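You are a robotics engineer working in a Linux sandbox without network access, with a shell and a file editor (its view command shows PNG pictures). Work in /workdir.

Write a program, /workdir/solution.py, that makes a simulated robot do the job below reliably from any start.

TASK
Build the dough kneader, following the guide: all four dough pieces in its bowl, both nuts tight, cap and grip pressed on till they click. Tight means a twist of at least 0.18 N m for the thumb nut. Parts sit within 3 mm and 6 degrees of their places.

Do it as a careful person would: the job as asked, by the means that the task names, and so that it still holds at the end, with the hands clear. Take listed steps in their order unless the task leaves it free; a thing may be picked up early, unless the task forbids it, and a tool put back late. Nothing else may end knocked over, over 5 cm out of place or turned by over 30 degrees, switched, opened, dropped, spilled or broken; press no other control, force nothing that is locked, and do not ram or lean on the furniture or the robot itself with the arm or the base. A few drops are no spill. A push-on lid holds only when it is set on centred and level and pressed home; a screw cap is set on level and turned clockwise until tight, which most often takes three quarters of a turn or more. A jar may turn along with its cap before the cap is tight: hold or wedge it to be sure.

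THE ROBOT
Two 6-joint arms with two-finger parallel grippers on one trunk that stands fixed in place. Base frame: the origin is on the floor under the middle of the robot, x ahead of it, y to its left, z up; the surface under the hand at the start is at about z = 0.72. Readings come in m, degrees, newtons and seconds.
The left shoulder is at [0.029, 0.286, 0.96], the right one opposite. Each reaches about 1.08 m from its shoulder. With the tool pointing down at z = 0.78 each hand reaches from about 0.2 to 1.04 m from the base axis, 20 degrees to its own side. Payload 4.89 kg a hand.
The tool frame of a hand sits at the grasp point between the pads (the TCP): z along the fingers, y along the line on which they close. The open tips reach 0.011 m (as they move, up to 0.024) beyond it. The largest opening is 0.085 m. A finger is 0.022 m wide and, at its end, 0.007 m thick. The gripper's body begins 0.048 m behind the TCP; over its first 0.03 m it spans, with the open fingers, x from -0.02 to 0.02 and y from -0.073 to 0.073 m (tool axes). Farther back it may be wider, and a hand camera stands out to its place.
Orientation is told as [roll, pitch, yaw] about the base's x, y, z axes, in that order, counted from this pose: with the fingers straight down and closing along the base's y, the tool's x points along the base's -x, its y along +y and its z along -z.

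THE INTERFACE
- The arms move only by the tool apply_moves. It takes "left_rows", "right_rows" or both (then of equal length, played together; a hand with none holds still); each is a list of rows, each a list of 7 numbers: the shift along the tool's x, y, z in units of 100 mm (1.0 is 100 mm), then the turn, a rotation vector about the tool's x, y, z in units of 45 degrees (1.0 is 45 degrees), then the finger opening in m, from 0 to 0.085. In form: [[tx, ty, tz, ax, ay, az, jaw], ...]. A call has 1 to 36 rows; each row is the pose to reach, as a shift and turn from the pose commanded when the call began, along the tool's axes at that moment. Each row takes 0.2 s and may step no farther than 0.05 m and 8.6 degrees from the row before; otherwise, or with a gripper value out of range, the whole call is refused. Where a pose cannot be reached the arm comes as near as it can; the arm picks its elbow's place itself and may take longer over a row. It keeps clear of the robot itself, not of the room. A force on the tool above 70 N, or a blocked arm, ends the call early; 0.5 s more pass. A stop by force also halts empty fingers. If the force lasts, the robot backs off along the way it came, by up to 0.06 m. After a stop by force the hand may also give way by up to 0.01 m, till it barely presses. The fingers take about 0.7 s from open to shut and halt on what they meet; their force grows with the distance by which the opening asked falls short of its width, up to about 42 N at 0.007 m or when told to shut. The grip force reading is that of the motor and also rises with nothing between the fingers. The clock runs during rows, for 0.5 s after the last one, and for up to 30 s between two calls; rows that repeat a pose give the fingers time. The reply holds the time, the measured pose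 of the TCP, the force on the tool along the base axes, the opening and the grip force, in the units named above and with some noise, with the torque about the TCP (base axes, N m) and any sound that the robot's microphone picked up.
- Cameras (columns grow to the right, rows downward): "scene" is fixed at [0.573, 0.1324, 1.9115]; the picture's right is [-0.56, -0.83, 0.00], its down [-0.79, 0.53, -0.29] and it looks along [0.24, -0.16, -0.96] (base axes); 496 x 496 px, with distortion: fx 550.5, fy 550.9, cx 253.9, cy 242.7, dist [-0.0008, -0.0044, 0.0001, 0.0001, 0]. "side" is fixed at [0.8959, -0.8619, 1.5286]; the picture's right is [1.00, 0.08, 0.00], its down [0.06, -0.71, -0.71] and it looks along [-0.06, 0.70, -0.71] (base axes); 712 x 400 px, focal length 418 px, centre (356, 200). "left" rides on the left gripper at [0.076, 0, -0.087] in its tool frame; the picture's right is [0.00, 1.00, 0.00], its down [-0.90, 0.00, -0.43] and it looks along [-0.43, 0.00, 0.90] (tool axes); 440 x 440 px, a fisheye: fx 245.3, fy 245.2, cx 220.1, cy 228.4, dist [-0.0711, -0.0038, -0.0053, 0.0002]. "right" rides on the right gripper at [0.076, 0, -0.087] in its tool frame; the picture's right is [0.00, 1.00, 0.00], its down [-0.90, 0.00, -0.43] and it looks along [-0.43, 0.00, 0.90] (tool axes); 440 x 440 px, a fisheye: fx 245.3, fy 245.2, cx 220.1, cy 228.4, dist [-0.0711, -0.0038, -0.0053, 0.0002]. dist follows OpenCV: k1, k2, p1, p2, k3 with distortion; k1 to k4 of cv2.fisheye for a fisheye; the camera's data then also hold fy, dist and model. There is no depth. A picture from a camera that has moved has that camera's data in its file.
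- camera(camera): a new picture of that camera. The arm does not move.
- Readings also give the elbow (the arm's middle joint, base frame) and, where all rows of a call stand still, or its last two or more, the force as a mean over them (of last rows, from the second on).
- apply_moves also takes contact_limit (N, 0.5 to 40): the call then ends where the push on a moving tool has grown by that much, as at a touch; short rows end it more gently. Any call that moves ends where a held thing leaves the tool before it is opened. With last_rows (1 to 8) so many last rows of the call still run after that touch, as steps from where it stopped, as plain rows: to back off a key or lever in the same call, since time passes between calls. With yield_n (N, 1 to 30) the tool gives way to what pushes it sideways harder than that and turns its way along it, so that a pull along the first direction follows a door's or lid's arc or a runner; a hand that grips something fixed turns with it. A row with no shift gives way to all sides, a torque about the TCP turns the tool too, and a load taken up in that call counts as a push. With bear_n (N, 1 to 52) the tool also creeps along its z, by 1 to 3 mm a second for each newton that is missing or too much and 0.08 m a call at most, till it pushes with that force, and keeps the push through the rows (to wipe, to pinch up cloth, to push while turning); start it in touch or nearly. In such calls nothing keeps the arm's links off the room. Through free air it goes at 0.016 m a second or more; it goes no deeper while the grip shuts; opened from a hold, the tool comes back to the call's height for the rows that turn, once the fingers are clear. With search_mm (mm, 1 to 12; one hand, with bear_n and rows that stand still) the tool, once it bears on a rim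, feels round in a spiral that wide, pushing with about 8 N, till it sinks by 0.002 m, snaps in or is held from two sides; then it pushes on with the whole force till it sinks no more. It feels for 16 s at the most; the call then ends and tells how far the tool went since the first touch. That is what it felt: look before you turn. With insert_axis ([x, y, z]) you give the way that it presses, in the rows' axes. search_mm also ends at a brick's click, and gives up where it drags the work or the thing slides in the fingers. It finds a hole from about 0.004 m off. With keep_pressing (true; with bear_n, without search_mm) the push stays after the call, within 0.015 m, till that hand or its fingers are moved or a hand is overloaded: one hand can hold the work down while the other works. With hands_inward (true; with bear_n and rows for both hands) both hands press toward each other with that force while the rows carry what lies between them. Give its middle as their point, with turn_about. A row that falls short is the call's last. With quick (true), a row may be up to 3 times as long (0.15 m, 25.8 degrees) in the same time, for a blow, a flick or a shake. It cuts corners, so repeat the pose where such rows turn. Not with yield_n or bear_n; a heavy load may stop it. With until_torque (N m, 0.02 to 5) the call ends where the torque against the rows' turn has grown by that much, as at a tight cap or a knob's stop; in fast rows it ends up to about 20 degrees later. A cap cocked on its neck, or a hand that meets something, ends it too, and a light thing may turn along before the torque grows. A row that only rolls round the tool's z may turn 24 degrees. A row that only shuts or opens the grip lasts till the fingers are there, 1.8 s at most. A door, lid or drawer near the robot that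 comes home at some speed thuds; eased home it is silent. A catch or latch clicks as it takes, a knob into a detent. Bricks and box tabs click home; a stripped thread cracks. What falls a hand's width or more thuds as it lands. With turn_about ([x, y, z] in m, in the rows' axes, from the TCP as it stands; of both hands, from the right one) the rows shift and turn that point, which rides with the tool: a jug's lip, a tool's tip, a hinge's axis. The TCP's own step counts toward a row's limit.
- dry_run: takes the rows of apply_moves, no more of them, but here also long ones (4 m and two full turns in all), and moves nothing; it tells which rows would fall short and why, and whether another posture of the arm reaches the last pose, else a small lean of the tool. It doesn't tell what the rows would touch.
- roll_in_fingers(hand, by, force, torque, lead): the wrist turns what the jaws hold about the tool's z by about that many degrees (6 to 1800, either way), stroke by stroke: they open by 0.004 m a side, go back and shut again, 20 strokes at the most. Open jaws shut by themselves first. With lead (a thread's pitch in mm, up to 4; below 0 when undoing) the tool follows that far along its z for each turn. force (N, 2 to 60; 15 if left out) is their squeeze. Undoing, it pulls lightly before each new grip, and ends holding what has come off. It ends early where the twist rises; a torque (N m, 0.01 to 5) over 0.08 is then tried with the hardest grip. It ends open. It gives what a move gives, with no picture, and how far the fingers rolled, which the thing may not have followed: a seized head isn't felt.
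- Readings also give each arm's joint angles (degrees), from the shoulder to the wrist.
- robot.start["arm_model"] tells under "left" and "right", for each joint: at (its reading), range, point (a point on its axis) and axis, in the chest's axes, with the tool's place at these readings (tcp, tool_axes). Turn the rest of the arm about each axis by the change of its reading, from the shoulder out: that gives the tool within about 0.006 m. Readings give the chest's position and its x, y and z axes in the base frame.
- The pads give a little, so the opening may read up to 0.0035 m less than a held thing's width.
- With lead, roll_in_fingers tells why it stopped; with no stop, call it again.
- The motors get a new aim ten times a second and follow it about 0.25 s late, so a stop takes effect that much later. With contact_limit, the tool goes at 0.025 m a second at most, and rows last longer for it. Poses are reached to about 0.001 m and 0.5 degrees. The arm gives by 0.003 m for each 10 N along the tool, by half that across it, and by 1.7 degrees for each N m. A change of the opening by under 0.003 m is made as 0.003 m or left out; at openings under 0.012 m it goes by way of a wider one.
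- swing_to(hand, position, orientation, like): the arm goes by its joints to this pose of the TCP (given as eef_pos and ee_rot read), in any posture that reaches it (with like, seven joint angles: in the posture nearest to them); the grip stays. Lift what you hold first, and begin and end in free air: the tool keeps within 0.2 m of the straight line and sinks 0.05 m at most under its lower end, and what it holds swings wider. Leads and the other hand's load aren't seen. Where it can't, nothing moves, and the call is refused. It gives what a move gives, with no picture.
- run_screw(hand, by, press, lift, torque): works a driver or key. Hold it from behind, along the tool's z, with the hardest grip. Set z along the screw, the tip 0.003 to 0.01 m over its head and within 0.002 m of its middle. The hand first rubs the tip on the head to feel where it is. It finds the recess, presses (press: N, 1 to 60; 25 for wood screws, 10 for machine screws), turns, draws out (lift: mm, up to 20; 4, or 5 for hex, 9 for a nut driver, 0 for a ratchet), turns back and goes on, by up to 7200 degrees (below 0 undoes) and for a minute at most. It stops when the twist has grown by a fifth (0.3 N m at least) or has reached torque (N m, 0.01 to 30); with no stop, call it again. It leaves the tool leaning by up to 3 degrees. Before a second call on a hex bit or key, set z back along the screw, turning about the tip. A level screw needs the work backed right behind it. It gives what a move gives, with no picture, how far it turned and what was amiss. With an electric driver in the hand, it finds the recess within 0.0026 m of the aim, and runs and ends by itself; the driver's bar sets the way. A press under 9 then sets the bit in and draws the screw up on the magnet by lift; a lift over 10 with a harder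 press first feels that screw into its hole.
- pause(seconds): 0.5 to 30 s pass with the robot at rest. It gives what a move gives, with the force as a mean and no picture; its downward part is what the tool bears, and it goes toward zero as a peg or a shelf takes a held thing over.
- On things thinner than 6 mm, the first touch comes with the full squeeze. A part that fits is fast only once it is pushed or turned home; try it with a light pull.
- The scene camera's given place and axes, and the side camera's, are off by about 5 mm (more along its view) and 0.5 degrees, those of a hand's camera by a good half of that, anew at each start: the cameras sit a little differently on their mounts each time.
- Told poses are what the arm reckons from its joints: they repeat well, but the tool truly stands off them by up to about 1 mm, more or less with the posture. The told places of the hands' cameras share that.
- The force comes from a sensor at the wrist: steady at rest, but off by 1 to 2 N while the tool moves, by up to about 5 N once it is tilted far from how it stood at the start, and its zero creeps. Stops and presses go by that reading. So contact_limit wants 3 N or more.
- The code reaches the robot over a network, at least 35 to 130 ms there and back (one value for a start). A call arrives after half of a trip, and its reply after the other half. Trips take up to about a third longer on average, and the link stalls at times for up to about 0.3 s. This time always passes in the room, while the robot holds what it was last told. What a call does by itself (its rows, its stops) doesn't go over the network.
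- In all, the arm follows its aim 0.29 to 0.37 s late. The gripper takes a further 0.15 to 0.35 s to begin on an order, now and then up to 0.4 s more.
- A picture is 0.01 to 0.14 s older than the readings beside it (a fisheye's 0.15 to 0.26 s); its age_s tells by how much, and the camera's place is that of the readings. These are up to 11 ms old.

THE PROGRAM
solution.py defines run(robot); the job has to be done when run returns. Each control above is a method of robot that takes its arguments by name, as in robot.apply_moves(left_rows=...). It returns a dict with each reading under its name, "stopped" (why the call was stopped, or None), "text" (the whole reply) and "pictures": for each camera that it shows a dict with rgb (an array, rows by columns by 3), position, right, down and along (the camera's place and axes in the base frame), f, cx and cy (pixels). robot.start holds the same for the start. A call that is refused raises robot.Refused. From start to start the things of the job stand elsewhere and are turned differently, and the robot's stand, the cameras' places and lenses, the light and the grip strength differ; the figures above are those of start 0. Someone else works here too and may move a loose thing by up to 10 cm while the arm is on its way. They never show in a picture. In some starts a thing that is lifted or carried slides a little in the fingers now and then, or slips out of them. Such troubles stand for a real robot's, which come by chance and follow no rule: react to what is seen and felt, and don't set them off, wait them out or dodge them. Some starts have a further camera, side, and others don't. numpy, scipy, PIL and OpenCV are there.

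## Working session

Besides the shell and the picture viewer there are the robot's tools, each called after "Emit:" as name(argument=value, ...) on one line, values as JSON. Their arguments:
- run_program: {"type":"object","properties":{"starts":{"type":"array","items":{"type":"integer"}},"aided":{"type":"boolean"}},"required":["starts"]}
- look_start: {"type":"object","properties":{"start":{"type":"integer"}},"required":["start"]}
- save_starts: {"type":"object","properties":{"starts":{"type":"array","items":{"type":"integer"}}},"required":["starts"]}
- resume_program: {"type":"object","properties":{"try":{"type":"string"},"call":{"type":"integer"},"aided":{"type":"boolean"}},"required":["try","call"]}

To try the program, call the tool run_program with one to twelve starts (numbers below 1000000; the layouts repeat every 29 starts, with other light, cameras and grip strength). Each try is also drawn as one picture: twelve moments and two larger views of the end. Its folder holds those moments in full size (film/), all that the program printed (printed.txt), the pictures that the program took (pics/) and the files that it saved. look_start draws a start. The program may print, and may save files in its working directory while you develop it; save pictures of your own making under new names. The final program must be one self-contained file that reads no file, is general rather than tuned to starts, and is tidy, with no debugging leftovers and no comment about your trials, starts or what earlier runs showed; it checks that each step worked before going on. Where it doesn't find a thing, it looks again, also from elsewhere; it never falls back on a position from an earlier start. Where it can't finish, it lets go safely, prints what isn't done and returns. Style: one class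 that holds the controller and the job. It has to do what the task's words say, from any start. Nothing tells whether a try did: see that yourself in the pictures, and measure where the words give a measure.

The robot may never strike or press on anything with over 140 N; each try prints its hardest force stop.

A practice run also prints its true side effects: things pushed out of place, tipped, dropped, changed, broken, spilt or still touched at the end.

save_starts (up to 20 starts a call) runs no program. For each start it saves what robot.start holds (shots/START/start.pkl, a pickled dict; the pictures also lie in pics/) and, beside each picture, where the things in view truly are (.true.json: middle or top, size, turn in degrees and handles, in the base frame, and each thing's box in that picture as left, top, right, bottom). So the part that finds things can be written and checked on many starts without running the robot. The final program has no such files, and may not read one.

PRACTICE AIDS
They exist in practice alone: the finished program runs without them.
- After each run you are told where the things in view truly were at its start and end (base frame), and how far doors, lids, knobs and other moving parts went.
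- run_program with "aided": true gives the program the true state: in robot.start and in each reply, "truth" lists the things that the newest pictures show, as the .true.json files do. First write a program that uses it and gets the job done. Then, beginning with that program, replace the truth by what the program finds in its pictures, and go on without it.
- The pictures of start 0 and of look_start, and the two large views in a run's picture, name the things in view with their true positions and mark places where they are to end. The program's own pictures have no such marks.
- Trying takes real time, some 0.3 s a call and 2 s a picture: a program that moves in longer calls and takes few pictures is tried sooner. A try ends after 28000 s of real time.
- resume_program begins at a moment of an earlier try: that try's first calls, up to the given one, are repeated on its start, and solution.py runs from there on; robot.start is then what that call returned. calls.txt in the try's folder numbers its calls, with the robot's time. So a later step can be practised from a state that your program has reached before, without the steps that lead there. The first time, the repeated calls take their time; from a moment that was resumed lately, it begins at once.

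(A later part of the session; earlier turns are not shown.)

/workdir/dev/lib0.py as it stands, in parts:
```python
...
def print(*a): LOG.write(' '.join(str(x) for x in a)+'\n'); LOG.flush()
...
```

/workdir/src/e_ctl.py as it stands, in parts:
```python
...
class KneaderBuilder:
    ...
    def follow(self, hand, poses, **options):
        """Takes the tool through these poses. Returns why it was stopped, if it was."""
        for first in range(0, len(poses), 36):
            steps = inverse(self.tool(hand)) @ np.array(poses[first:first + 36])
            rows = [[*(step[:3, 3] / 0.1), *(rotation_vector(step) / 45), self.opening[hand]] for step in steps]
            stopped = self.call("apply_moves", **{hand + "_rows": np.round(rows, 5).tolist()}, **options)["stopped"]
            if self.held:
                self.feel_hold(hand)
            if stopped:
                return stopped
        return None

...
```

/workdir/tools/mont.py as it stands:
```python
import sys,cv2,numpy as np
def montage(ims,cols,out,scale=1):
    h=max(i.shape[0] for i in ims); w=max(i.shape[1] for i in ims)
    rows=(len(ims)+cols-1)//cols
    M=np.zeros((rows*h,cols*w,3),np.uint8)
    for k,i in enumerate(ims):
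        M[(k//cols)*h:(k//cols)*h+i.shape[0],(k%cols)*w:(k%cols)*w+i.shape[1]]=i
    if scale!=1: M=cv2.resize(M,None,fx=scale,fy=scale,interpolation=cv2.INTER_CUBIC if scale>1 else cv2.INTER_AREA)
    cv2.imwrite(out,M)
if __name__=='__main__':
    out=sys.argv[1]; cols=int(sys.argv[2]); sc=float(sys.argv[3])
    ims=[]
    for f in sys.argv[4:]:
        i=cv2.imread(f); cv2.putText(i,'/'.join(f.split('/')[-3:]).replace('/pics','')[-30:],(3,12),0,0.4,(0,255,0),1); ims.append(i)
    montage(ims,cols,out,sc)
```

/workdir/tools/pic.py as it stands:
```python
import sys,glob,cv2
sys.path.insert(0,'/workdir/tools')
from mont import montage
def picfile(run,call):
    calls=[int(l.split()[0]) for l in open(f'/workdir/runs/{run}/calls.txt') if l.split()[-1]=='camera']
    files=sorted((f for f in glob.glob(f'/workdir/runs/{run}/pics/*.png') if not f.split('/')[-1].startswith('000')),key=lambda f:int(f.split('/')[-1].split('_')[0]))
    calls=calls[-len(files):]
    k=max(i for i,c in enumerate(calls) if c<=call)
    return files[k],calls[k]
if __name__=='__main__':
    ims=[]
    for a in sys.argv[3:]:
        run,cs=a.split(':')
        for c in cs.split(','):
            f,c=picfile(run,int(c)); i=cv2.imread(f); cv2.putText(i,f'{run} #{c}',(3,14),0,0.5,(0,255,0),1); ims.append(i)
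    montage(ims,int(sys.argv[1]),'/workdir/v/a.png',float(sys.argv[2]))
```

Emit:
run_program(starts=[310,311,312,313,314,315,316,317,318,319,320,321], aided=false)

```text
start 310: the program ran to its end; ended at 1819 s after 657 calls; force stops 0; side effects: none; picture: runs/044_start310/film.png
truly, at the start (base frame, m): kneader base middle [0.822, -0.1, 0.798], turned -90.0 degrees; kneader bowl middle [0.882, 0.155, 0.769], turned -90.0 degrees; dough paddle middle [0.917, -0.325, 0.797], turned -90.0 degrees; dough piece middle [0.74, 0.19, 0.745], turned 9.0 degrees; dough piece middle [0.599, 0.182, 0.736], turned 73.0 degrees; dough piece middle [0.663, 0.135, 0.745], turned -97.0 degrees; dough piece middle [0.593, -0.039, 0.736], turned 9.0 degrees; cross bar middle [0.891, -0.432, 0.735], turned 180.0 degrees; brass bush middle [0.588, -0.453, 0.73], turned 52.0 degrees; crank arm middle [0.618, -0.117, 0.743], turned 10.0 degrees; thumb nut middle [0.983, -0.496, 0.738], turned 69.0 degrees; thumb nut middle [1.006, -0.357, 0.733], turned 111.0 degrees; red cap middle [0.636, -0.598, 0.727], turned -50.0 degrees; wooden grip middle [0.783, 0.327, 0.741], turned 7.0 degrees
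truly, at the end (base frame, m): kneader base middle [0.822, -0.1, 0.798], turned -90.0 degrees; kneader bowl middle [0.821, -0.1, 0.789], turned -59.0 degrees; dough paddle middle [0.822, -0.1, 0.821], turned -89.0 degrees; dough piece middle [0.791, -0.074, 0.769], turned -3.0 degrees; dough piece middle [0.845, -0.076, 0.769], turned -19.0 degrees; dough piece middle [0.796, -0.125, 0.769], turned -60.0 degrees; dough piece middle [0.847, -0.125, 0.769], turned -56.0 degrees; cross bar middle [0.822, -0.099, 0.849], turned -90.0 degrees; brass bush middle [0.822, -0.1, 0.854], turned 87.0 degrees; crank arm middle [0.822, -0.131, 0.883], turned -89.0 degrees; thumb nut middle [0.822, 0.006, 0.864], turned 86.0 degrees; thumb nut middle [0.822, -0.206, 0.864], turned 43.0 degrees; red cap middle [0.822, -0.101, 0.889], turned -4.0 degrees; wooden grip middle [0.823, -0.162, 0.901], turned -10.0 degrees; napkin middle [0.611, 0.489, 0.72], its own corners [[0.478, 0.625, 0.721], [0.474, 0.365, 0.721], [0.737, 0.358, 0.721], [0.741, 0.618, 0.722]], 100% lying open; kitchen scale tare button middle [0.225, -0.689, 0.779], slid to -0.0 (shut 0.0, open 0.002)
truly, parts that move: kitchen scale tare button slides from 0 (shut) to 2 (open) mm: -0 at the start, -0 to -0 on the way, -0 at the end
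The kneader is built.

start 311: the program ran to its end; ended at 2015 s after 727 calls; force stops 0; side effects: none; picture: runs/044_start311/film.png
truly, at the start (base frame, m): kneader base middle [0.722, -0.068, 0.797], turned -11.0 degrees; kneader bowl middle [0.882, 0.155, 0.769], turned -90.0 degrees; dough paddle middle [0.917, -0.325, 0.797], turned -90.0 degrees; dough piece middle [0.643, 0.155, 0.74], turned -33.0 degrees; dough piece middle [0.756, 0.229, 0.745], turned -178.0 degrees; dough piece middle [0.722, 0.146, 0.745], turned 50.0 degrees; dough piece middle [0.73, 0.074, 0.745], turned 120.0 degrees; cross bar middle [0.825, -0.431, 0.735], turned -78.0 degrees; brass bush middle [0.577, -0.382, 0.73], turned 145.0 degrees; crank arm middle [0.636, -0.233, 0.742], turned 97.0 degrees; thumb nut middle [1.007, -0.348, 0.733], turned 83.0 degrees; thumb nut middle [1.005, -0.49, 0.733], turned 89.0 degrees; red cap middle [0.708, -0.539, 0.736], turned -55.0 degrees; wooden grip middle [0.841, 0.271, 0.741], turned -4.0 degrees
truly, at the end (base frame, m): kneader base middle [0.721, -0.068, 0.797], turned -11.0 degrees; kneader bowl middle [0.722, -0.066, 0.788], turned -109.0 degrees; dough paddle middle [0.722, -0.066, 0.82], turned -11.0 degrees; dough piece middle [0.693, -0.084, 0.767], turned 20.0 degrees; dough piece middle [0.702, -0.032, 0.768], turned 126.0 degrees; dough piece middle [0.758, -0.047, 0.768], turned 94.0 degrees; dough piece middle [0.744, -0.097, 0.768], turned 129.0 degrees; cross bar middle [0.721, -0.066, 0.848], turned -11.0 degrees; brass bush middle [0.722, -0.066, 0.853], turned 179.0 degrees; crank arm middle [0.752, -0.072, 0.882], turned -11.0 degrees; thumb nut middle [0.616, -0.048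, 0.861], turned 121.0 degrees; thumb nut middle [0.825, -0.088, 0.864], turned 27.0 degrees; red cap middle [0.722, -0.066, 0.888], turned -20.0 degrees; wooden grip middle [0.782, -0.077, 0.9], turned 121.0 degrees; napkin middle [0.612, 0.488, 0.72], its own corners [[0.478, 0.625, 0.721], [0.474, 0.365, 0.721], [0.737, 0.357, 0.721], [0.741, 0.617, 0.722]], 100% lying open; kitchen scale tare button middle [0.225, -0.689, 0.779], slid to -0.0 (shut 0.0, open 0.002)
truly, parts that move: kitchen scale tare button slides from 0 (shut) to 2 (open) mm: -0 at the start, -0 to -0 on the way, -0 at the end
Setback: the paddle does not go onto its seat.
Setback: the crank slipped out of the fingers.
The kneader is built.

start 312: the program ran to its end; ended at 1671 s after 577 calls; force stops 0; side effects: none; picture: runs/044_start312/film.png
truly, at the start (base frame, m): kneader base middle [0.767, -0.107, 0.798], turned -89.0 degrees; kneader bowl middle [0.824, 0.148, 0.769], turned -89.0 degrees; dough paddle middle [0.864, -0.332, 0.797], turned -89.0 degrees; dough piece middle [0.65, 0.233, 0.745], turned -79.0 degrees; dough piece middle [0.686, 0.147, 0.745], turned 95.0 degrees; dough piece middle [0.612, 0.109, 0.745], turned 162.0 degrees; dough piece middle [0.624, -0.182, 0.745], turned 169.0 degrees; cross bar middle [0.77, -0.397, 0.735], turned -89.0 degrees; brass bush middle [0.63, -0.437, 0.739], turned 157.0 degrees; crank arm middle [0.588, -0.278, 0.745], turned -177.0 degrees; thumb nut middle [0.916, -0.384, 0.738], turned 128.0 degrees; thumb nut middle [0.88, -0.527, 0.738], turned 169.0 degrees; red cap middle [0.678, -0.4, 0.736], turned -167.0 degrees; wooden grip middle [0.822, 0.394, 0.732], turned 62.0 degrees
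truly, at the end (base frame, m): kneader base middle [0.767, -0.108, 0.798], turned -89.0 degrees; kneader bowl middle [0.766, -0.108, 0.789], turned -116.0 degrees; dough paddle middle [0.766, -0.108, 0.821], turned -90.0 degrees; dough piece middle [0.738, -0.136, 0.769], turned -36.0 degrees; dough piece middle [0.797, -0.134, 0.769], turned -18.0 degrees; dough piece middle [0.737, -0.081, 0.769], turned 133.0 degrees; dough piece middle [0.8, -0.084, 0.769], turned -152.0 degrees; cross bar middle [0.767, -0.107, 0.849], turned 91.0 degrees; brass bush middle [0.767, -0.108, 0.854], turned -171.0 degrees; crank arm middle [0.767, -0.139, 0.883], turned -89.0 degrees; thumb nut middle [0.768, -0.214, 0.864], turned 135.0 degrees; thumb nut middle [0.766, -0.002, 0.864], turned -170.0 degrees; red cap middle [0.766, -0.109, 0.889], turned -138.0 degrees; wooden grip middle [0.768, -0.17, 0.901], turned 172.0 degrees; napkin middle [0.562, 0.488, 0.72], its own corners [[0.428, 0.625, 0.721], [0.424, 0.365, 0.721], [0.687, 0.357, 0.721], [0.691, 0.617, 0.722]], 100% lying open; kitchen scale tare button middle [0.175, -0.689, 0.779], slid to -0.0 (shut 0.0, open 0.002)
truly, parts that move: kitchen scale tare button slides from 0 (shut) to 2 (open) mm: -0 at the start, -0 to -0 on the way, -0 at the end
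The kneader is built.

start 313: the program ran to its end; ended at 1900 s after 698 calls; force stops 0; side effects: none; picture: runs/044_start313/film.png
truly, at the start (base frame, m): kneader base middle [0.822, -0.15, 0.798], turned -90.0 degrees; kneader bowl middle [0.882, 0.105, 0.769], turned -90.0 degrees; dough paddle middle [0.917, -0.375, 0.797], turned -90.0 degrees; dough piece middle [0.645, 0.251, 0.74], turned -82.0 degrees; dough piece middle [0.589, 0.179, 0.736], turned -138.0 degrees; dough piece middle [0.763, 0.083, 0.745], turned -82.0 degrees; dough piece middle [0.62, -0.132, 0.736], turned -89.0 degrees; cross bar middle [0.822, -0.44, 0.735], turned -90.0 degrees; brass bush middle [0.687, -0.494, 0.739], turned -162.0 degrees; crank arm middle [0.686, -0.231, 0.747], turned 98.0 degrees; thumb nut middle [0.996, -0.522, 0.733], turned -43.0 degrees; thumb nut middle [0.967, -0.574, 0.738], turned 95.0 degrees; red cap middle [0.692, -0.622, 0.727], turned 29.0 degrees; wooden grip middle [0.874, 0.289, 0.741], turned 2.0 degrees
truly, at the end (base frame, m): kneader base middle [0.822, -0.15, 0.798], turned -90.0 degrees; kneader bowl middle [0.821, -0.149, 0.789], turned -63.0 degrees; dough paddle middle [0.821, -0.15, 0.821], turned -90.0 degrees; dough piece middle [0.794, -0.129, 0.769], turned -126.0 degrees; dough piece middle [0.845, -0.125, 0.769], turned 135.0 degrees; dough piece middle [0.85, -0.179, 0.769], turned -158.0 degrees; dough piece middle [0.794, -0.177, 0.769], turned -40.0 degrees; cross bar middle [0.822, -0.15, 0.849], turned 90.0 degrees; brass bush middle [0.822, -0.15, 0.854], turned -130.0 degrees; crank arm middle [0.822, -0.18, 0.883], turned -91.0 degrees; thumb nut middle [0.822, -0.256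, 0.864], turned -36.0 degrees; thumb nut middle [0.821, -0.044, 0.864], turned 111.0 degrees; red cap middle [0.822, -0.151, 0.889], turned 88.0 degrees; wooden grip middle [0.821, -0.212, 0.901], turned -29.0 degrees; napkin middle [0.611, 0.439, 0.72], its own corners [[0.478, 0.575, 0.721], [0.474, 0.315, 0.721], [0.737, 0.308, 0.721], [0.741, 0.568, 0.722]], 100% lying open; kitchen scale tare button middle [0.225, -0.739, 0.779], slid to -0.0 (shut 0.0, open 0.002)
truly, parts that move: kitchen scale tare button slides from 0 (shut) to 2 (open) mm: -0 at the start, -0 to -0 on the way, -0 at the end
The kneader is built.

start 314: the program ran to its end; ended at 2089 s after 787 calls; force stops 0; side effects: none; picture: runs/044_start314/film.png
truly, at the start (base frame, m): kneader base middle [0.822, -0.05, 0.798], turned -90.0 degrees; kneader bowl middle [0.876, 0.256, 0.769], turned 175.0 degrees; dough paddle middle [0.917, -0.275, 0.797], turned -90.0 degrees; dough piece middle [0.743, 0.326, 0.745], turned 8.0 degrees; dough piece middle [0.605, 0.233, 0.736], turned -48.0 degrees; dough piece middle [0.697, 0.193, 0.745], turned -38.0 degrees; dough piece middle [0.693, 0.057, 0.745], turned -60.0 degrees; cross bar middle [0.855, -0.332, 0.735], turned 83.0 degrees; brass bush middle [0.611, -0.349, 0.73], turned 159.0 degrees; crank arm middle [0.68, -0.16, 0.747], turned -10.0 degrees; thumb nut middle [0.98, -0.485, 0.738], turned 94.0 degrees; thumb nut middle [0.981, -0.437, 0.738], turned -65.0 degrees; red cap middle [0.678, -0.487, 0.736], turned 19.0 degrees; wooden grip middle [0.654, 0.434, 0.733], turned 139.0 degrees
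truly, at the end (base frame, m): kneader base middle [0.814, -0.058, 0.798], turned -86.0 degrees; kneader bowl middle [0.814, -0.06, 0.789], turned 154.0 degrees; dough paddle middle [0.814, -0.06, 0.821], turned -87.0 degrees; dough piece middle [0.846, -0.085, 0.769], turned 149.0 degrees; dough piece middle [0.782, -0.036, 0.769], turned -106.0 degrees; dough piece middle [0.841, -0.029, 0.769], turned 22.0 degrees; dough piece middle [0.789, -0.092, 0.769], turned -4.0 degrees; cross bar middle [0.814, -0.059, 0.849], turned 94.0 degrees; brass bush middle [0.815, -0.06, 0.854], turned 71.0 degrees; crank arm middle [0.816, -0.09, 0.883], turned -86.0 degrees; thumb nut middle [0.821, -0.164, 0.864], turned 139.0 degrees; thumb nut middle [0.807, 0.047, 0.864], turned -49.0 degrees; red cap middle [0.814, -0.061, 0.889], turned 54.0 degrees; wooden grip middle [0.818, -0.121, 0.901], turned 174.0 degrees; napkin middle [0.612, 0.538, 0.72], its own corners [[0.478, 0.675, 0.721], [0.474, 0.414, 0.721], [0.737, 0.407, 0.721], [0.741, 0.667, 0.722]], 100% lying open; kitchen scale tare button middle [0.225, -0.639, 0.779], slid to -0.0 (shut 0.0, open 0.002)
truly, parts that move: kitchen scale tare button slides from 0 (shut) to 2 (open) mm: -0 at the start, -0 to -0 on the way, -0 at the end
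Setback: the bowl seems to have moved.
Setback: the dough slipped out of the fingers.
Setback: the nut slipped out of the fingers.
The kneader is built.

start 315: the program ran to its end; ended at 1878 s after 672 calls; force stops 0; side effects: none; picture: runs/044_start315/film.png
truly, at the start (base frame, m): kneader base middle [0.822, -0.05, 0.798], turned -90.0 degrees; kneader bowl middle [0.882, 0.205, 0.769], turned -90.0 degrees; dough paddle middle [0.917, -0.275, 0.797], turned -90.0 degrees; dough piece middle [0.725, 0.31, 0.745], turned -44.0 degrees; dough piece middle [0.746, 0.241, 0.745], turned -139.0 degrees; dough piece middle [0.679, 0.197, 0.745], turned -2.0 degrees; dough piece middle [0.679, 0.119, 0.745], turned 21.0 degrees; cross bar middle [0.813, -0.38, 0.735], turned -103.0 degrees; brass bush middle [0.663, -0.414, 0.739], turned -64.0 degrees; crank arm middle [0.687, -0.261, 0.747], turned 153.0 degrees; thumb nut middle [0.973, -0.34, 0.738], turned 43.0 degrees; thumb nut middle [0.957, -0.459, 0.738], turned 143.0 degrees; red cap middle [0.732, -0.515, 0.727], turned -119.0 degrees; wooden grip middle [0.844, 0.336, 0.741], turned -60.0 degrees
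truly, at the end (base frame, m): kneader base middle [0.81, -0.049, 0.798], turned -85.0 degrees; kneader bowl middle [0.811, -0.047, 0.789], turned -115.0 degrees; dough paddle middle [0.811, -0.048, 0.821], turned -84.0 degrees; dough piece middle [0.775, -0.028, 0.769], turned -83.0 degrees; dough piece middle [0.841, -0.073, 0.769], turned 127.0 degrees; dough piece middle [0.787, -0.081, 0.769], turned 39.0 degrees; dough piece middle [0.836, -0.015, 0.769], turned 73.0 degrees; cross bar middle [0.811, -0.049, 0.849], turned -85.0 degrees; brass bush middle [0.811, -0.048, 0.854], turned -31.0 degrees; crank arm middle [0.814, -0.079, 0.883], turned -83.0 degrees; thumb nut middle [0.82, -0.154, 0.864], turned -20.0 degrees; thumb nut middle [0.801, 0.057, 0.864], turned 160.0 degrees; red cap middle [0.811, -0.049, 0.889], turned -24.0 degrees; wooden grip middle [0.818, -0.11, 0.901], turned -100.0 degrees; napkin middle [0.612, 0.538, 0.72], its own corners [[0.478, 0.675, 0.721], [0.474, 0.415, 0.721], [0.737, 0.407, 0.721], [0.741, 0.667, 0.722]], 100% lying open; kitchen scale tare button middle [0.225, -0.639, 0.779], slid to -0.0 (shut 0.0, open 0.002)
truly, parts that move: kitchen scale tare button slides from 0 (shut) to 2 (open) mm: -0 at the start, -0 to -0 on the way, -0 at the end
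Setback: the crank slipped out of the fingers.
Setback: the grip slipped out of the fingers.
The kneader is built.

start 316: the program ran to its end; ended at 1990 s after 737 calls; force stops 0; side effects: none; picture: runs/044_start316/film.png
truly, at the start (base frame, m): kneader base middle [0.872, -0.1, 0.798], turned -90.0 degrees; kneader bowl middle [0.932, 0.155, 0.769], turned -90.0 degrees; dough paddle middle [0.967, -0.325, 0.797], turned -90.0 degrees; dough piece middle [0.794, 0.2, 0.745], turned 132.0 degrees; dough piece middle [0.689, 0.247, 0.739], turned -27.0 degrees; dough piece middle [0.737, 0.137, 0.745], turned 10.0 degrees; dough piece middle [0.709, -0.109, 0.745], turned 36.0 degrees; cross bar middle [0.872, -0.39, 0.735], turned -90.0 degrees; brass bush middle [0.642, -0.469, 0.73], turned -69.0 degrees; crank arm middle [0.685, -0.001, 0.743], turned -109.0 degrees; thumb nut middle [1.046, -0.44, 0.733], turned 108.0 degrees; thumb nut middle [1.027, -0.525, 0.738], turned -144.0 degrees; red cap middle [0.791, -0.58, 0.727], turned -92.0 degrees; wooden grip middle [0.877, 0.316, 0.741], turned 39.0 degrees
truly, at the end (base frame, m): kneader base middle [0.854, -0.113, 0.798], turned -81.0 degrees; kneader bowl middle [0.853, -0.114, 0.789], turned -56.0 degrees; dough paddle middle [0.854, -0.114, 0.821], turned -80.0 degrees; dough piece middle [0.838, -0.153, 0.769], turned 133.0 degrees; dough piece middle [0.824, -0.096, 0.769], turned -81.0 degrees; dough piece middle [0.885, -0.14, 0.769], turned -79.0 degrees; dough piece middle [0.877, -0.083, 0.769], turned 82.0 degrees; cross bar middle [0.855, -0.113, 0.849], turned 99.0 degrees; brass bush middle [0.855, -0.114, 0.854], turned -46.0 degrees; crank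 arm middle [0.861, -0.144, 0.883], turned -79.0 degrees; thumb nut middle [0.837, -0.009, 0.864], turned 128.0 degrees; thumb nut middle [0.871, -0.218, 0.864], turned -163.0 degrees; red cap middle [0.854, -0.115, 0.889], turned -60.0 degrees; wooden grip middle [0.867, -0.175, 0.901], turned 35.0 degrees; kitchen scale tare button middle [0.275, -0.689, 0.779], slid to -0.0 (shut 0.0, open 0.002); napkin middle [0.662, 0.488, 0.72], its own corners [[0.528, 0.625, 0.721], [0.524, 0.364, 0.721], [0.787, 0.357, 0.721], [0.791, 0.617, 0.722]], 100% lying open
truly, parts that move: kitchen scale tare button slides from 0 (shut) to 2 (open) mm: -0 at the start, -0 to -0 on the way, -0 at the end
The kneader is built.

start 317: the program ran to its end; ended at 1789 s after 623 calls; force stops 0; side effects: none; picture: runs/044_start317/film.png
truly, at the start (base frame, m): kneader base middle [0.822, -0.1, 0.798], turned -90.0 degrees; kneader bowl middle [0.882, 0.155, 0.769], turned -90.0 degrees; dough paddle middle [0.917, -0.325, 0.797], turned -90.0 degrees; dough piece middle [0.589, 0.29, 0.736], turned 146.0 degrees; dough piece middle [0.682, 0.207, 0.745], turned -18.0 degrees; dough piece middle [0.661, 0.119, 0.745], turned -127.0 degrees; dough piece middle [0.67, -0.034, 0.745], turned 111.0 degrees; cross bar middle [0.822, -0.39, 0.735], turned -90.0 degrees; brass bush middle [0.689, -0.436, 0.739], turned 72.0 degrees; crank arm middle [0.683, -0.316, 0.747], turned -45.0 degrees; thumb nut middle [0.973, -0.459, 0.738], turned 61.0 degrees; thumb nut middle [1.007, -0.532, 0.733], turned 78.0 degrees; red cap middle [0.74, -0.57, 0.727], turned -56.0 degrees; wooden grip middle [0.797, 0.29, 0.741], turned 81.0 degrees
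truly, at the end (base frame, m): kneader base middle [0.822, -0.1, 0.798], turned -90.0 degrees; kneader bowl middle [0.821, -0.1, 0.789], turned -58.0 degrees; dough paddle middle [0.821, -0.1, 0.821], turned -91.0 degrees; dough piece middle [0.795, -0.125, 0.769], turned -178.0 degrees; dough piece middle [0.85, -0.084, 0.769], turned -104.0 degrees; dough piece middle [0.793, -0.072, 0.769], turned -159.0 degrees; dough piece middle [0.85, -0.125, 0.769], turned 54.0 degrees; cross bar middle [0.823, -0.1, 0.849], turned 90.0 degrees; brass bush middle [0.822, -0.1, 0.854], turned 23.0 degrees; crank arm middle [0.822, -0.131, 0.883], turned -90.0 degrees; thumb nut middle [0.822, 0.006, 0.864], turned 81.0 degrees; thumb nut middle [0.822, -0.206, 0.864], turned 58.0 degrees; red cap middle [0.821, -0.101, 0.889], turned 2.0 degrees; wooden grip middle [0.821, -0.162, 0.901], turned 165.0 degrees; napkin middle [0.612, 0.488, 0.72], its own corners [[0.478, 0.625, 0.721], [0.474, 0.365, 0.721], [0.737, 0.357, 0.721], [0.741, 0.617, 0.722]], 100% lying open; kitchen scale tare button middle [0.225, -0.689, 0.779], slid to -0.0 (shut 0.0, open 0.002)
truly, parts that move: kitchen scale tare button slides from 0 (shut) to 2 (open) mm: -0 at the start, -0 to -0 on the way, -0 at the end
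Setback: stopped in row 7 (left hand): the held thing left the tool; the commanded pose is now the measured one.
Setback: the bush slipped out of the fingers.
The kneader is built.

start 318: the program ran to its end; ended at 1884 s after 779 calls; force stops 0; side effects: none; picture: runs/044_start318/film.png
truly, at the start (base frame, m): kneader base middle [0.752, -0.078, 0.796], turned -165.0 degrees; kneader bowl middle [0.967, 0.249, 0.769], turned 94.0 degrees; dough paddle middle [1.017, -0.275, 0.797], turned -90.0 degrees; dough piece middle [0.696, 0.287, 0.736], turned -107.0 degrees; dough piece middle [0.82, 0.215, 0.745], turned -9.0 degrees; dough piece middle [0.743, 0.168, 0.74], turned 34.0 degrees; dough piece middle [0.83, 0.124, 0.745], turned 120.0 degrees; cross bar middle [0.96, -0.387, 0.735], turned -90.0 degrees; brass bush middle [0.804, -0.524, 0.73], turned -4.0 degrees; crank arm middle [0.777, -0.269, 0.747], turned 13.0 degrees; thumb nut middle [1.013, -0.408, 0.738], turned -67.0 degrees; thumb nut middle [1.068, -0.462, 0.738], turned 113.0 degrees; red cap middle [0.782, -0.386, 0.736], turned -12.0 degrees; wooden grip middle [0.921, 0.38, 0.741], turned -165.0 degrees
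truly, at the end (base frame, m): kneader base middle [0.751, -0.081, 0.796], turned -167.0 degrees; kneader bowl middle [0.751, -0.081, 0.787], turned 34.0 degrees; dough paddle middle [0.749, -0.081, 0.819], turned 13.0 degrees; dough piece middle [0.767, -0.05, 0.768], turned 143.0 degrees; dough piece middle [0.772, -0.107, 0.768], turned -55.0 degrees; dough piece middle [0.728, -0.058, 0.765], turned 11.0 degrees; dough piece middle [0.724, -0.112, 0.765], turned 36.0 degrees; cross bar middle [0.747, -0.081, 0.847], turned 13.0 degrees; brass bush middle [0.804, -0.524, 0.73], turned -4.0 degrees; crank arm middle [0.777, -0.269, 0.747], turned 13.0 degrees; thumb nut middle [1.013, -0.409, 0.738], turned -67.0 degrees; thumb nut middle [0.85, -0.058, 0.87], turned 136.0 degrees; red cap middle [0.782, -0.387, 0.736], turned -12.0 degrees; wooden grip middle [0.921, 0.38, 0.741], turned -165.0 degrees; kitchen scale tare button middle [0.325, -0.639, 0.779], slid to -0.0 (shut 0.0, open 0.002); kitchen scale middle [0.38, -0.725, 0.769], turned 180.0 degrees
truly, parts that move: kitchen scale tare button slides from 0 (shut) to 2 (open) mm: -0 at the start, -0 to -0 on the way, -0 at the end
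Setback: the paddle slipped out of the fingers.
Setback: the nut does not come loose.
Setback: the nut does not come loose.
Setback: the nut does not come loose.
Setback: the nut does not come loose.
Setback: the nut does not come loose.
Setback: the nut does not come loose.
Setback: the nut does not come loose.
Setback: the nut does not come loose.
Setback: the nut does not come loose.
Setback: the nut does not come loose.
Setback: the nut does not come loose.
Setback: the nut does not come loose.
Not done: nut, nut, bush, crank, cap, grip (the nut does not come loose).

start 319: the program ran to its end; ended at 1600 s after 571 calls; force stops 0; side effects: none; picture: runs/044_start319/film.png
truly, at the start (base frame, m): kneader base middle [0.747, -0.055, 0.796], turned -19.0 degrees; kneader bowl middle [0.969, 0.199, 0.769], turned -100.0 degrees; dough paddle middle [1.017, -0.275, 0.797], turned -90.0 degrees; dough piece middle [0.739, 0.224, 0.739], turned 81.0 degrees; dough piece middle [0.761, 0.337, 0.745], turned 176.0 degrees; dough piece middle [0.822, 0.196, 0.745], turned 50.0 degrees; dough piece middle [0.83, 0.124, 0.745], turned 120.0 degrees; cross bar middle [0.922, -0.34, 0.735], turned -90.0 degrees; brass bush middle [0.731, -0.483, 0.73], turned -12.0 degrees; crank arm middle [0.843, -0.263, 0.747], turned -120.0 degrees; thumb nut middle [1.061, -0.375, 0.738], turned 101.0 degrees; thumb nut middle [1.067, -0.484, 0.738], turned 68.0 degrees; red cap middle [0.817, -0.387, 0.736], turned -35.0 degrees; wooden grip middle [0.881, 0.38, 0.741], turned 93.0 degrees; napkin middle [0.712, 0.538, 0.72], its own corners [[0.578, 0.675, 0.721], [0.574, 0.414, 0.721], [0.837, 0.407, 0.721], [0.841, 0.667, 0.722]], 100% lying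 open
truly, at the end (base frame, m): kneader base middle [0.745, -0.055, 0.795], turned -19.0 degrees; kneader bowl middle [0.746, -0.054, 0.786], turned -166.0 degrees; dough paddle middle [0.746, -0.056, 0.819], turned -19.0 degrees; dough piece middle [0.732, -0.024, 0.766], turned 1.0 degrees; dough piece middle [0.759, -0.086, 0.767], turned 125.0 degrees; dough piece middle [0.774, -0.036, 0.768], turned 85.0 degrees; dough piece middle [0.71, -0.075, 0.765], turned 158.0 degrees; cross bar middle [0.743, -0.056, 0.846], turned -19.0 degrees; brass bush middle [0.744, -0.056, 0.852], turned 27.0 degrees; crank arm middle [0.772, -0.066, 0.882], turned -18.0 degrees; thumb nut middle [0.842, -0.09, 0.866], turned 116.0 degrees; thumb nut middle [0.642, -0.02, 0.856], turned 98.0 degrees; red cap middle [0.743, -0.056, 0.886], turned -20.0 degrees; wooden grip middle [0.801, -0.076, 0.901], turned 171.0 degrees; kitchen scale tare button middle [0.325, -0.639, 0.779], slid to -0.0 (shut 0.0, open 0.002); kitchen scale middle [0.38, -0.725, 0.769], turned 180.0 degrees
truly, parts that move: kitchen scale tare button slides from 0 (shut) to 2 (open) mm: -0 at the start, -0 to -0 on the way, -0 at the end
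The kneader is built.

start 320: the program ran to its end; ended at 1581 s after 555 calls; force stops 0; side effects: none; picture: runs/044_start320/film.png
truly, at the start (base frame, m): kneader base middle [0.546, -0.546, 0.798], turned -135.0 degrees; kneader bowl middle [0.769, -0.408, 0.769], turned -135.0 degrees; dough paddle middle [0.454, -0.772, 0.797], turned -135.0 degrees; dough piece middle [0.694, -0.143, 0.74], turned -46.0 degrees; dough piece middle [0.764, -0.233, 0.745], turned -144.0 degrees; dough piece middle [0.623, -0.268, 0.745], turned -54.0 degrees; dough piece middle [0.493, -0.312, 0.737], turned 5.0 degrees; cross bar middle [0.341, -0.751, 0.735], turned -135.0 degrees; brass bush middle [0.109, -0.751, 0.734], turned -60.0 degrees; crank arm middle [0.35, -0.666, 0.747], turned 38.0 degrees; thumb nut middle [0.489, -0.832, 0.738], turned -62.0 degrees; thumb nut middle [0.351, -0.956, 0.738], turned -103.0 degrees; red cap middle [0.12, -0.845, 0.727], turned -68.0 degrees; wooden grip middle [0.832, -0.216, 0.741], turned 153.0 degrees; orange t-shirt middle [0.14, -0.982, 0.752], its own corners (two of the hem, then the upper outer ends) [[0.08, -0.929, 0.721], [0.137, -0.974, 0.721], [0.105, -1.086, 0.721], [0.155, -0.889, 0.721]], the middle of its top edge [0.183, -1.057, 0.725], 21% lying open
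truly, at the end (base frame, m): kneader base middle [0.546, -0.546, 0.798], turned -135.0 degrees; kneader bowl middle [0.545, -0.545, 0.789], turned -149.0 degrees; dough paddle middle [0.545, -0.546, 0.821], turned -135.0 degrees; dough piece middle [0.586, -0.554, 0.769], turned -48.0 degrees; dough piece middle [0.546, -0.505, 0.769], turned 136.0 degrees; dough piece middle [0.506, -0.546, 0.769], turned -34.0 degrees; dough piece middle [0.555, -0.576, 0.768], turned -99.0 degrees; cross bar middle [0.547, -0.546, 0.849], turned 45.0 degrees; brass bush middle [0.546, -0.547, 0.854], turned 56.0 degrees; crank arm middle [0.524, -0.569, 0.883], turned -135.0 degrees; thumb nut middle [0.621, -0.471, 0.864], turned -69.0 degrees; thumb nut middle [0.471, -0.621, 0.864], turned -88.0 degrees; red cap middle [0.545, -0.547, 0.889], turned -54.0 degrees; wooden grip middle [0.502, -0.591, 0.9], turned 127.0 degrees; grey work board middle [0.546, -0.546, 0.724], turned -135.0 degrees; kneader guide middle [0.732, -0.732, 0.853], turned -135.0 degrees
Setback: the dough seems to have moved.
The kneader is built.

start 321: the program ran to its end; ended at 1705 s after 616 calls; force stops 0; side effects: none; picture: runs/044_start321/film.png
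truly, at the start (base frame, m): kneader base middle [0.761, -0.18, 0.798], turned 14.0 degrees; kneader bowl middle [0.882, 0.105, 0.769], turned -90.0 degrees; dough paddle middle [0.917, -0.375, 0.797], turned -90.0 degrees; dough piece middle [0.699, 0.191, 0.745], turned -48.0 degrees; dough piece middle [0.611, 0.173, 0.736], turned -19.0 degrees; dough piece middle [0.644, 0.071, 0.74], turned 79.0 degrees; dough piece middle [0.75, -0.008, 0.745], turned -105.0 degrees; cross bar middle [0.822, -0.44, 0.735], turned -90.0 degrees; brass bush middle [0.581, -0.445, 0.73], turned -115.0 degrees; crank arm middle [0.63, -0.355, 0.743], turned -54.0 degrees; thumb nut middle [0.915, -0.538, 0.738], turned 130.0 degrees; thumb nut middle [1.011, -0.407, 0.733], turned 83.0 degrees; red cap middle [0.716, -0.579, 0.736], turned 33.0 degrees; wooden grip middle [0.874, 0.276, 0.741], turned -41.0 degrees
truly, at the end (base frame, m): kneader base middle [0.76, -0.18, 0.798], turned 14.0 degrees; kneader bowl middle [0.759, -0.179, 0.789], turned -103.0 degrees; dough paddle middle [0.761, -0.18, 0.821], turned 15.0 degrees; dough piece middle [0.723, -0.163, 0.769], turned -67.0 degrees; dough piece middle [0.794, -0.201, 0.769], turned -97.0 degrees; dough piece middle [0.741, -0.208, 0.769], turned 150.0 degrees; dough piece middle [0.777, -0.144, 0.769], turned -57.0 degrees; cross bar middle [0.761, -0.18, 0.849], turned 14.0 degrees; brass bush middle [0.762, -0.18, 0.854], turned -84.0 degrees; crank arm middle [0.792, -0.172, 0.883], turned 14.0 degrees; thumb nut middle [0.863, -0.154, 0.864], turned 148.0 degrees; thumb nut middle [0.657, -0.205, 0.864], turned 43.0 degrees; red cap middle [0.763, -0.18, 0.889], turned 77.0 degrees; wooden grip middle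 [0.822, -0.165, 0.9], turned -73.0 degrees; napkin middle [0.612, 0.438, 0.72], its own corners [[0.478, 0.575, 0.721], [0.474, 0.315, 0.721], [0.737, 0.307, 0.721], [0.741, 0.567, 0.722]], 100% lying open; kitchen scale tare button middle [0.225, -0.739, 0.779], slid to -0.0 (shut 0.0, open 0.002)
truly, parts that move: kitchen scale tare button slides from 0 (shut) to 2 (open) mm: -0 at the start, -0 to -0 on the way, -0 at the end
The kneader is built.
```

```bash
cd /workdir; n=$(grep -n roll_in runs/044_start318/calls.txt | head -1 | cut -d: -f1); sed -n "$((n-32)),$((n+75))p" runs/044_start318/calls.txt | awk '{printf "%s:%s:%s ", $1,$2,$NF} END{print ""}' | sed 's/apply_moves/m/g; s/camera/C/g'; grep -c roll runs/044_start318/calls.txt; grep roll runs/044_start318/calls.txt
```

```text
338:767.1:m 339:769.2:m 340:770.7:m 341:772.8:m 342:774.5:m 343:779.3:m 344:780.8:m 345:780.9:C 346:782.1:m 347:784.2:m 348:786.1:m 349:788.0:m 350:789.7:m 351:793.9:m 352:794.0:C 353:797.8:m 354:798.0:C 355:801.9:m 356:802.0:C 357:807.4:m 358:807.5:C 359:809.4:m 360:811.5:m 361:813.0:m 362:815.0:m 363:816.7:m 364:821.3:m 365:821.4:C 366:822.7:m 367:824.4:m 368:826.0:m 369:833.7:m 370:887.9:roll_in_fingers 371:942.0:roll_in_fingers 372:943.5:m 373:945.2:m 374:948.5:m 375:948.7:C 376:952.4:m 377:952.6:C 378:957.4:m 379:957.5:C 380:963.9:m 381:965.2:m 382:965.3:C 383:967.1:m 384:969.2:m 385:970.7:m 386:972.6:m 387:974.3:m 388:975.5:m 389:977.8:m 390:979.5:m 391:982.9:m 392:983.0:C 393:986.8:m 394:986.9:C 395:991.6:m 396:991.8:C 397:998.2:m 398:1000.3:m 399:1000.4:C 400:1002.2:m 401:1004.3:m 402:1005.8:m 403:1007.7:m 404:1009.4:m 405:1010.5:m 406:1013.3:m 407:1015.0:m 408:1019.8:m 409:1021.2:m 410:1025.5:m 411:1025.6:C 412:1030.5:m 413:1033.0:m 414:1033.1:C 415:1036.3:m 416:1036.4:C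 417:1040.2:m 418:1040.3:C 419:1044.0:m 420:1044.1:C 421:1047.5:m 422:1047.6:C 423:1050.2:m 424:1050.3:C 425:1055.2:m 426:1057.7:m 427:1057.8:C 428:1062.7:m 429:1064.0:m 430:1069.0:m 431:1070.5:m 432:1070.6:C 433:1075.4:m 434:1078.0:m 435:1078.1:C 436:1080.7:m 437:1080.8:C 438:1083.8:m 439:1083.9:C 440:1087.1:m 441:1087.2:C 442:1091.0:m 443:1091.1:C 444:1093.7:m 445:1093.8:C 
2
370 887.9 s roll_in_fingers
371 942.0 s roll_in_fingers
```

```bash
cd /workdir && python - <<'EOF'
import re,glob,numpy as np
out={}
for f in sorted(glob.glob('runs/0[3-4]*/log.txt')):
    for l in open(f):
        m=re.match(r'\s+in_place (\w+) (\w+) \[([^\]]*)\]',l)
        if m: out.setdefault(m[1],[]).append((*map(float,m[3].split()),m[2],f[5:-8]))
for k,v in out.items():
    a=np.array([x[:3] for x in v]); print(k,len(v),'beside',np.percentile(a[:,0],[50,90,97,100]).round(1),'above',np.percentile(a[:,1],[0,5,50,95,100]).round(1),'askew',np.percentile(a[:,2],[50,95,100]).round(1))
    print('    ',[x for x in v if x[3]=='False' or x[0]>1.9][:10])
EOF
OMP_NUM_THREADS=1 python tools/pic.py 4 0.8 044_start318:365,375,377,379
```

```text
bowl 36 beside [1.2 1.8 2.1 2.2] above [-1.9 -1.7 -0.6  0.3  0.7] askew [0.3 0.6 0.6]
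     [(2.2, -0.9, 0.4, 'True', '031_start108'), (2.1, -0.7, 0.4, 'True', '037_start175')]
paddle 34 beside [0.7 1.2 1.3 1.4] above [-1.9 -1.1 -0.3  0.2  0.3] askew [0.3 4.3 4.8]
     [(1.1, 0.1, 0.5, 'False', '039_start188')]
bar 32 beside [1.1 1.6 1.6 2. ] above [-0.2 -0.1  0.7  1.2  1.5] askew [0.5 1.5 2.1]
     [(2.0, -0.2, 0.8, 'True', '036_start149')]
nut 73 beside [0.7 1.7 2.5 2.9] above [-0.9 -0.7  0.3  2.7  3.3] askew [1.  1.7 2.5]
     [(2.0, -0.1, 0.7, 'True', '030_start103'), (2.2, 0.9, 1.7, 'True', '030_start104'), (2.2, 0.4, 2.5, 'True', '031_start108'), (2.9, -0.5, 1.7, 'True', '042_start305'), (2.6, -0.5, 1.5, 'True', '043_start305'), (2.4, -0.6, 1.6, 'True', '043_start305'), (2.5, -0.5, 1.1, 'True', '043_start305')]
bush 31 beside [0.7 1.3 1.5 1.5] above [-1.6 -0.9  0.   1.2  1.3] askew [0.8 1.6 1.9]
     []
crank 38 beside [1.1 3.3 4.6 5.2] above [0.6 1.  1.8 3.1 3.1] askew [6.2 8.3 8.6]
     [(4.2, 1.7, 7.8, 'False', '035_start139'), (4.6, 1.6, 8.3, 'False', '035_start139'), (2.9, 1.7, 8.6, 'False', '035_start139'), (4.5, 1.5, 8.5, 'False', '035_start139'), (5.2, 1.4, 7.6, 'False', '035_start139'), (0.3, 3.0, 6.3, 'False', '039_start177'), (1.1, 3.1, 6.9, 'False', '039_start184'), (0.2, 3.1, 7.5, 'False', '039_start184'), (1.1, 3.1, 5.6, 'False', '039_start188')]
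cap 34 beside [0.8 1.2 1.3 1.6] above [-1.2 -0.9 -0.   1.7  2.1] askew [1.  1.9 2.7]
     []
grip 57 beside [0.5 0.8 0.9 1.1] above [-2.7 -1.6 -0.4  1.5  2. ] askew [2.1 3.2 4.1]
     []
```

View /workdir/v/a.png

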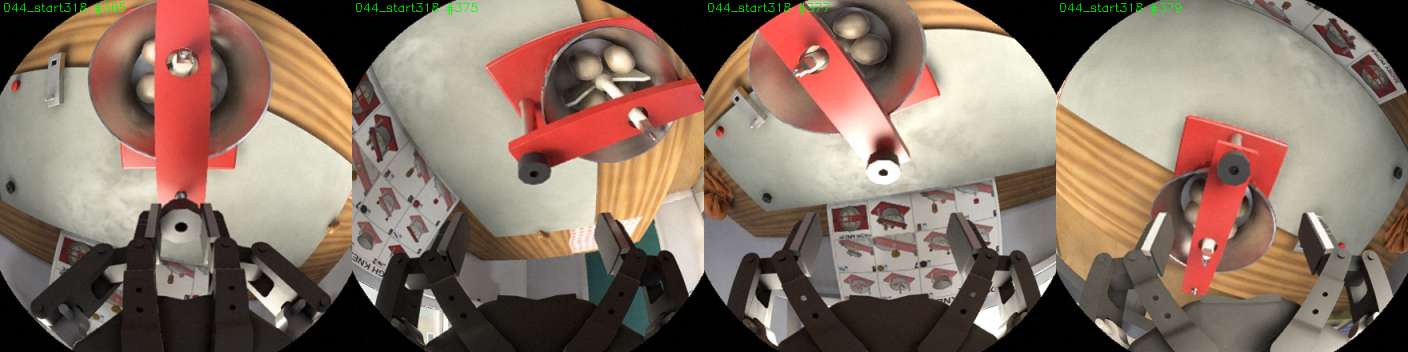

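```bash
cd /workdir && grep -n "def " src/e_ctl.py && wc -l src/* solution.py
```

```text
19:def seating(parent, height, entry, slack, slant):
41:    def __init__(self, robot):
59:    def call(self, control, **arguments):
71:    def tool(self, hand):
75:    def joints(self, hand):
78:    def width(self, hand):
81:    def push(self, hand):
85:    def finger_forces(self, hand, count):
91:    def follow(self, hand, poses, **options):
103:    def line(self, hand, goal, step=0.02, **options):
110:    def ease(self, hand, goal, step=5 * MM):
115:    def stand(self, hand, rows, **options):
118:    def set_fingers(self, hand, opening):
122:    def holding(self, hand):
127:    def feel_hold(self, hand):
137:    def picture(self, hand):
143:    def parts(self, kind):
146:    def part(self, kind):
149:    def others(self, *left_out):
154:    def assembly(self):
158:    def guise(self, kind):
162:    def relief(self, *left_out):
170:    def bulk(self, hand):
176:    def cross(self, hand, goal):
182:    def go_along(self, hand, poses):
188:    def park(self, hand):
194:    def travel(self, hand, goal):
203:    def close_views(self, hand, thing, count=3, slants=(15, 30, 45)):
232:    def high_views(self, stops):
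248:    def views_round(self, x, y, count):
253:    def survey(self, twist=0):
261:    def find_parts(self):
276:    def take_stock(self, views):
288:    def note_pose(self, thing, pose):
296:    def measure_assembly(self, hand, views, doubtful=None):
321:    def follow_assembly(self, hand, views, doubtful=None):
326:    def inspect(self, hand, thing):
348:    def count_dough(self, hand, newest):
365:    def follow_paddle(self, views, pieces):
372:    def locate(self, thing):
402:    def find_on_base(self, thing):
418:    def confirm(self, hand, thing, pose, placed=False, least=0):
426:    def glance(self, view, thing, riders=(), covers=()):
439:    def check_hold(self, hand, at_base=False):
452:    def seats(self, part):
469:    def off_line(self, pose):
473:    def misfit(self, part):
479:    def in_place(self, part):
490:    def plan_fitting(self, hand, part, relief):
499:    def plan_dough(self, hand, dough, relief):
521:    def plan_staging(self, hand, part, relief):
531:        def bring(mover, thing, rests, suits=None):
536:        def stand_up(mover, thing):
552:    def approach(self, hand, thing, goal):
558:    def pick(self, hand, part, transfer):
588:    def squeeze_softly(self, hand):
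598:    def tool_for(self, pose):
601:    def let_go(self, hand, placed):
608:    def set_down(self, hand, goal, placed=False):
616:    def bear_down(self, hand, force, **options):
620:    def insert(self, hand, seat):
624:        def over(height):
627:        def height():
656:    def align_crank(self, hand):
665:    def relieve(self, hand):
670:    def tighten(self, hand, nut, seat):
681:    def poses_over(self, hand, part, height):
692:    def come_down(self, hand, goal):
697:    def behind_crank(self):
700:    def plan_steadying(self, hand, tools):
714:    def steadying(self, hand, way):
736:    def press_home(self, hand, part):
753:    def fasten(self, hand, part):
766:    def recover(self):
781:    def plan_pull(self, hand, base, near, far):
799:    def pull_base(self, hand, base, pull):
822:    def set_up_base(self):
845:    def find_lost(self):
850:    def next_part(self):
853:    def advance(self, part):
890:    def persist(self, step, *arguments):
907:    def withdraw(self):
915:    def run(self):
929:def run(robot):
   300 src/a_geom.py
   233 src/b_vis.py
    95 src/c_map.py
   311 src/d_find.py
   241 src/d_plan.py
   930 src/e_ctl.py
  2110 solution.py
  4220 total
```

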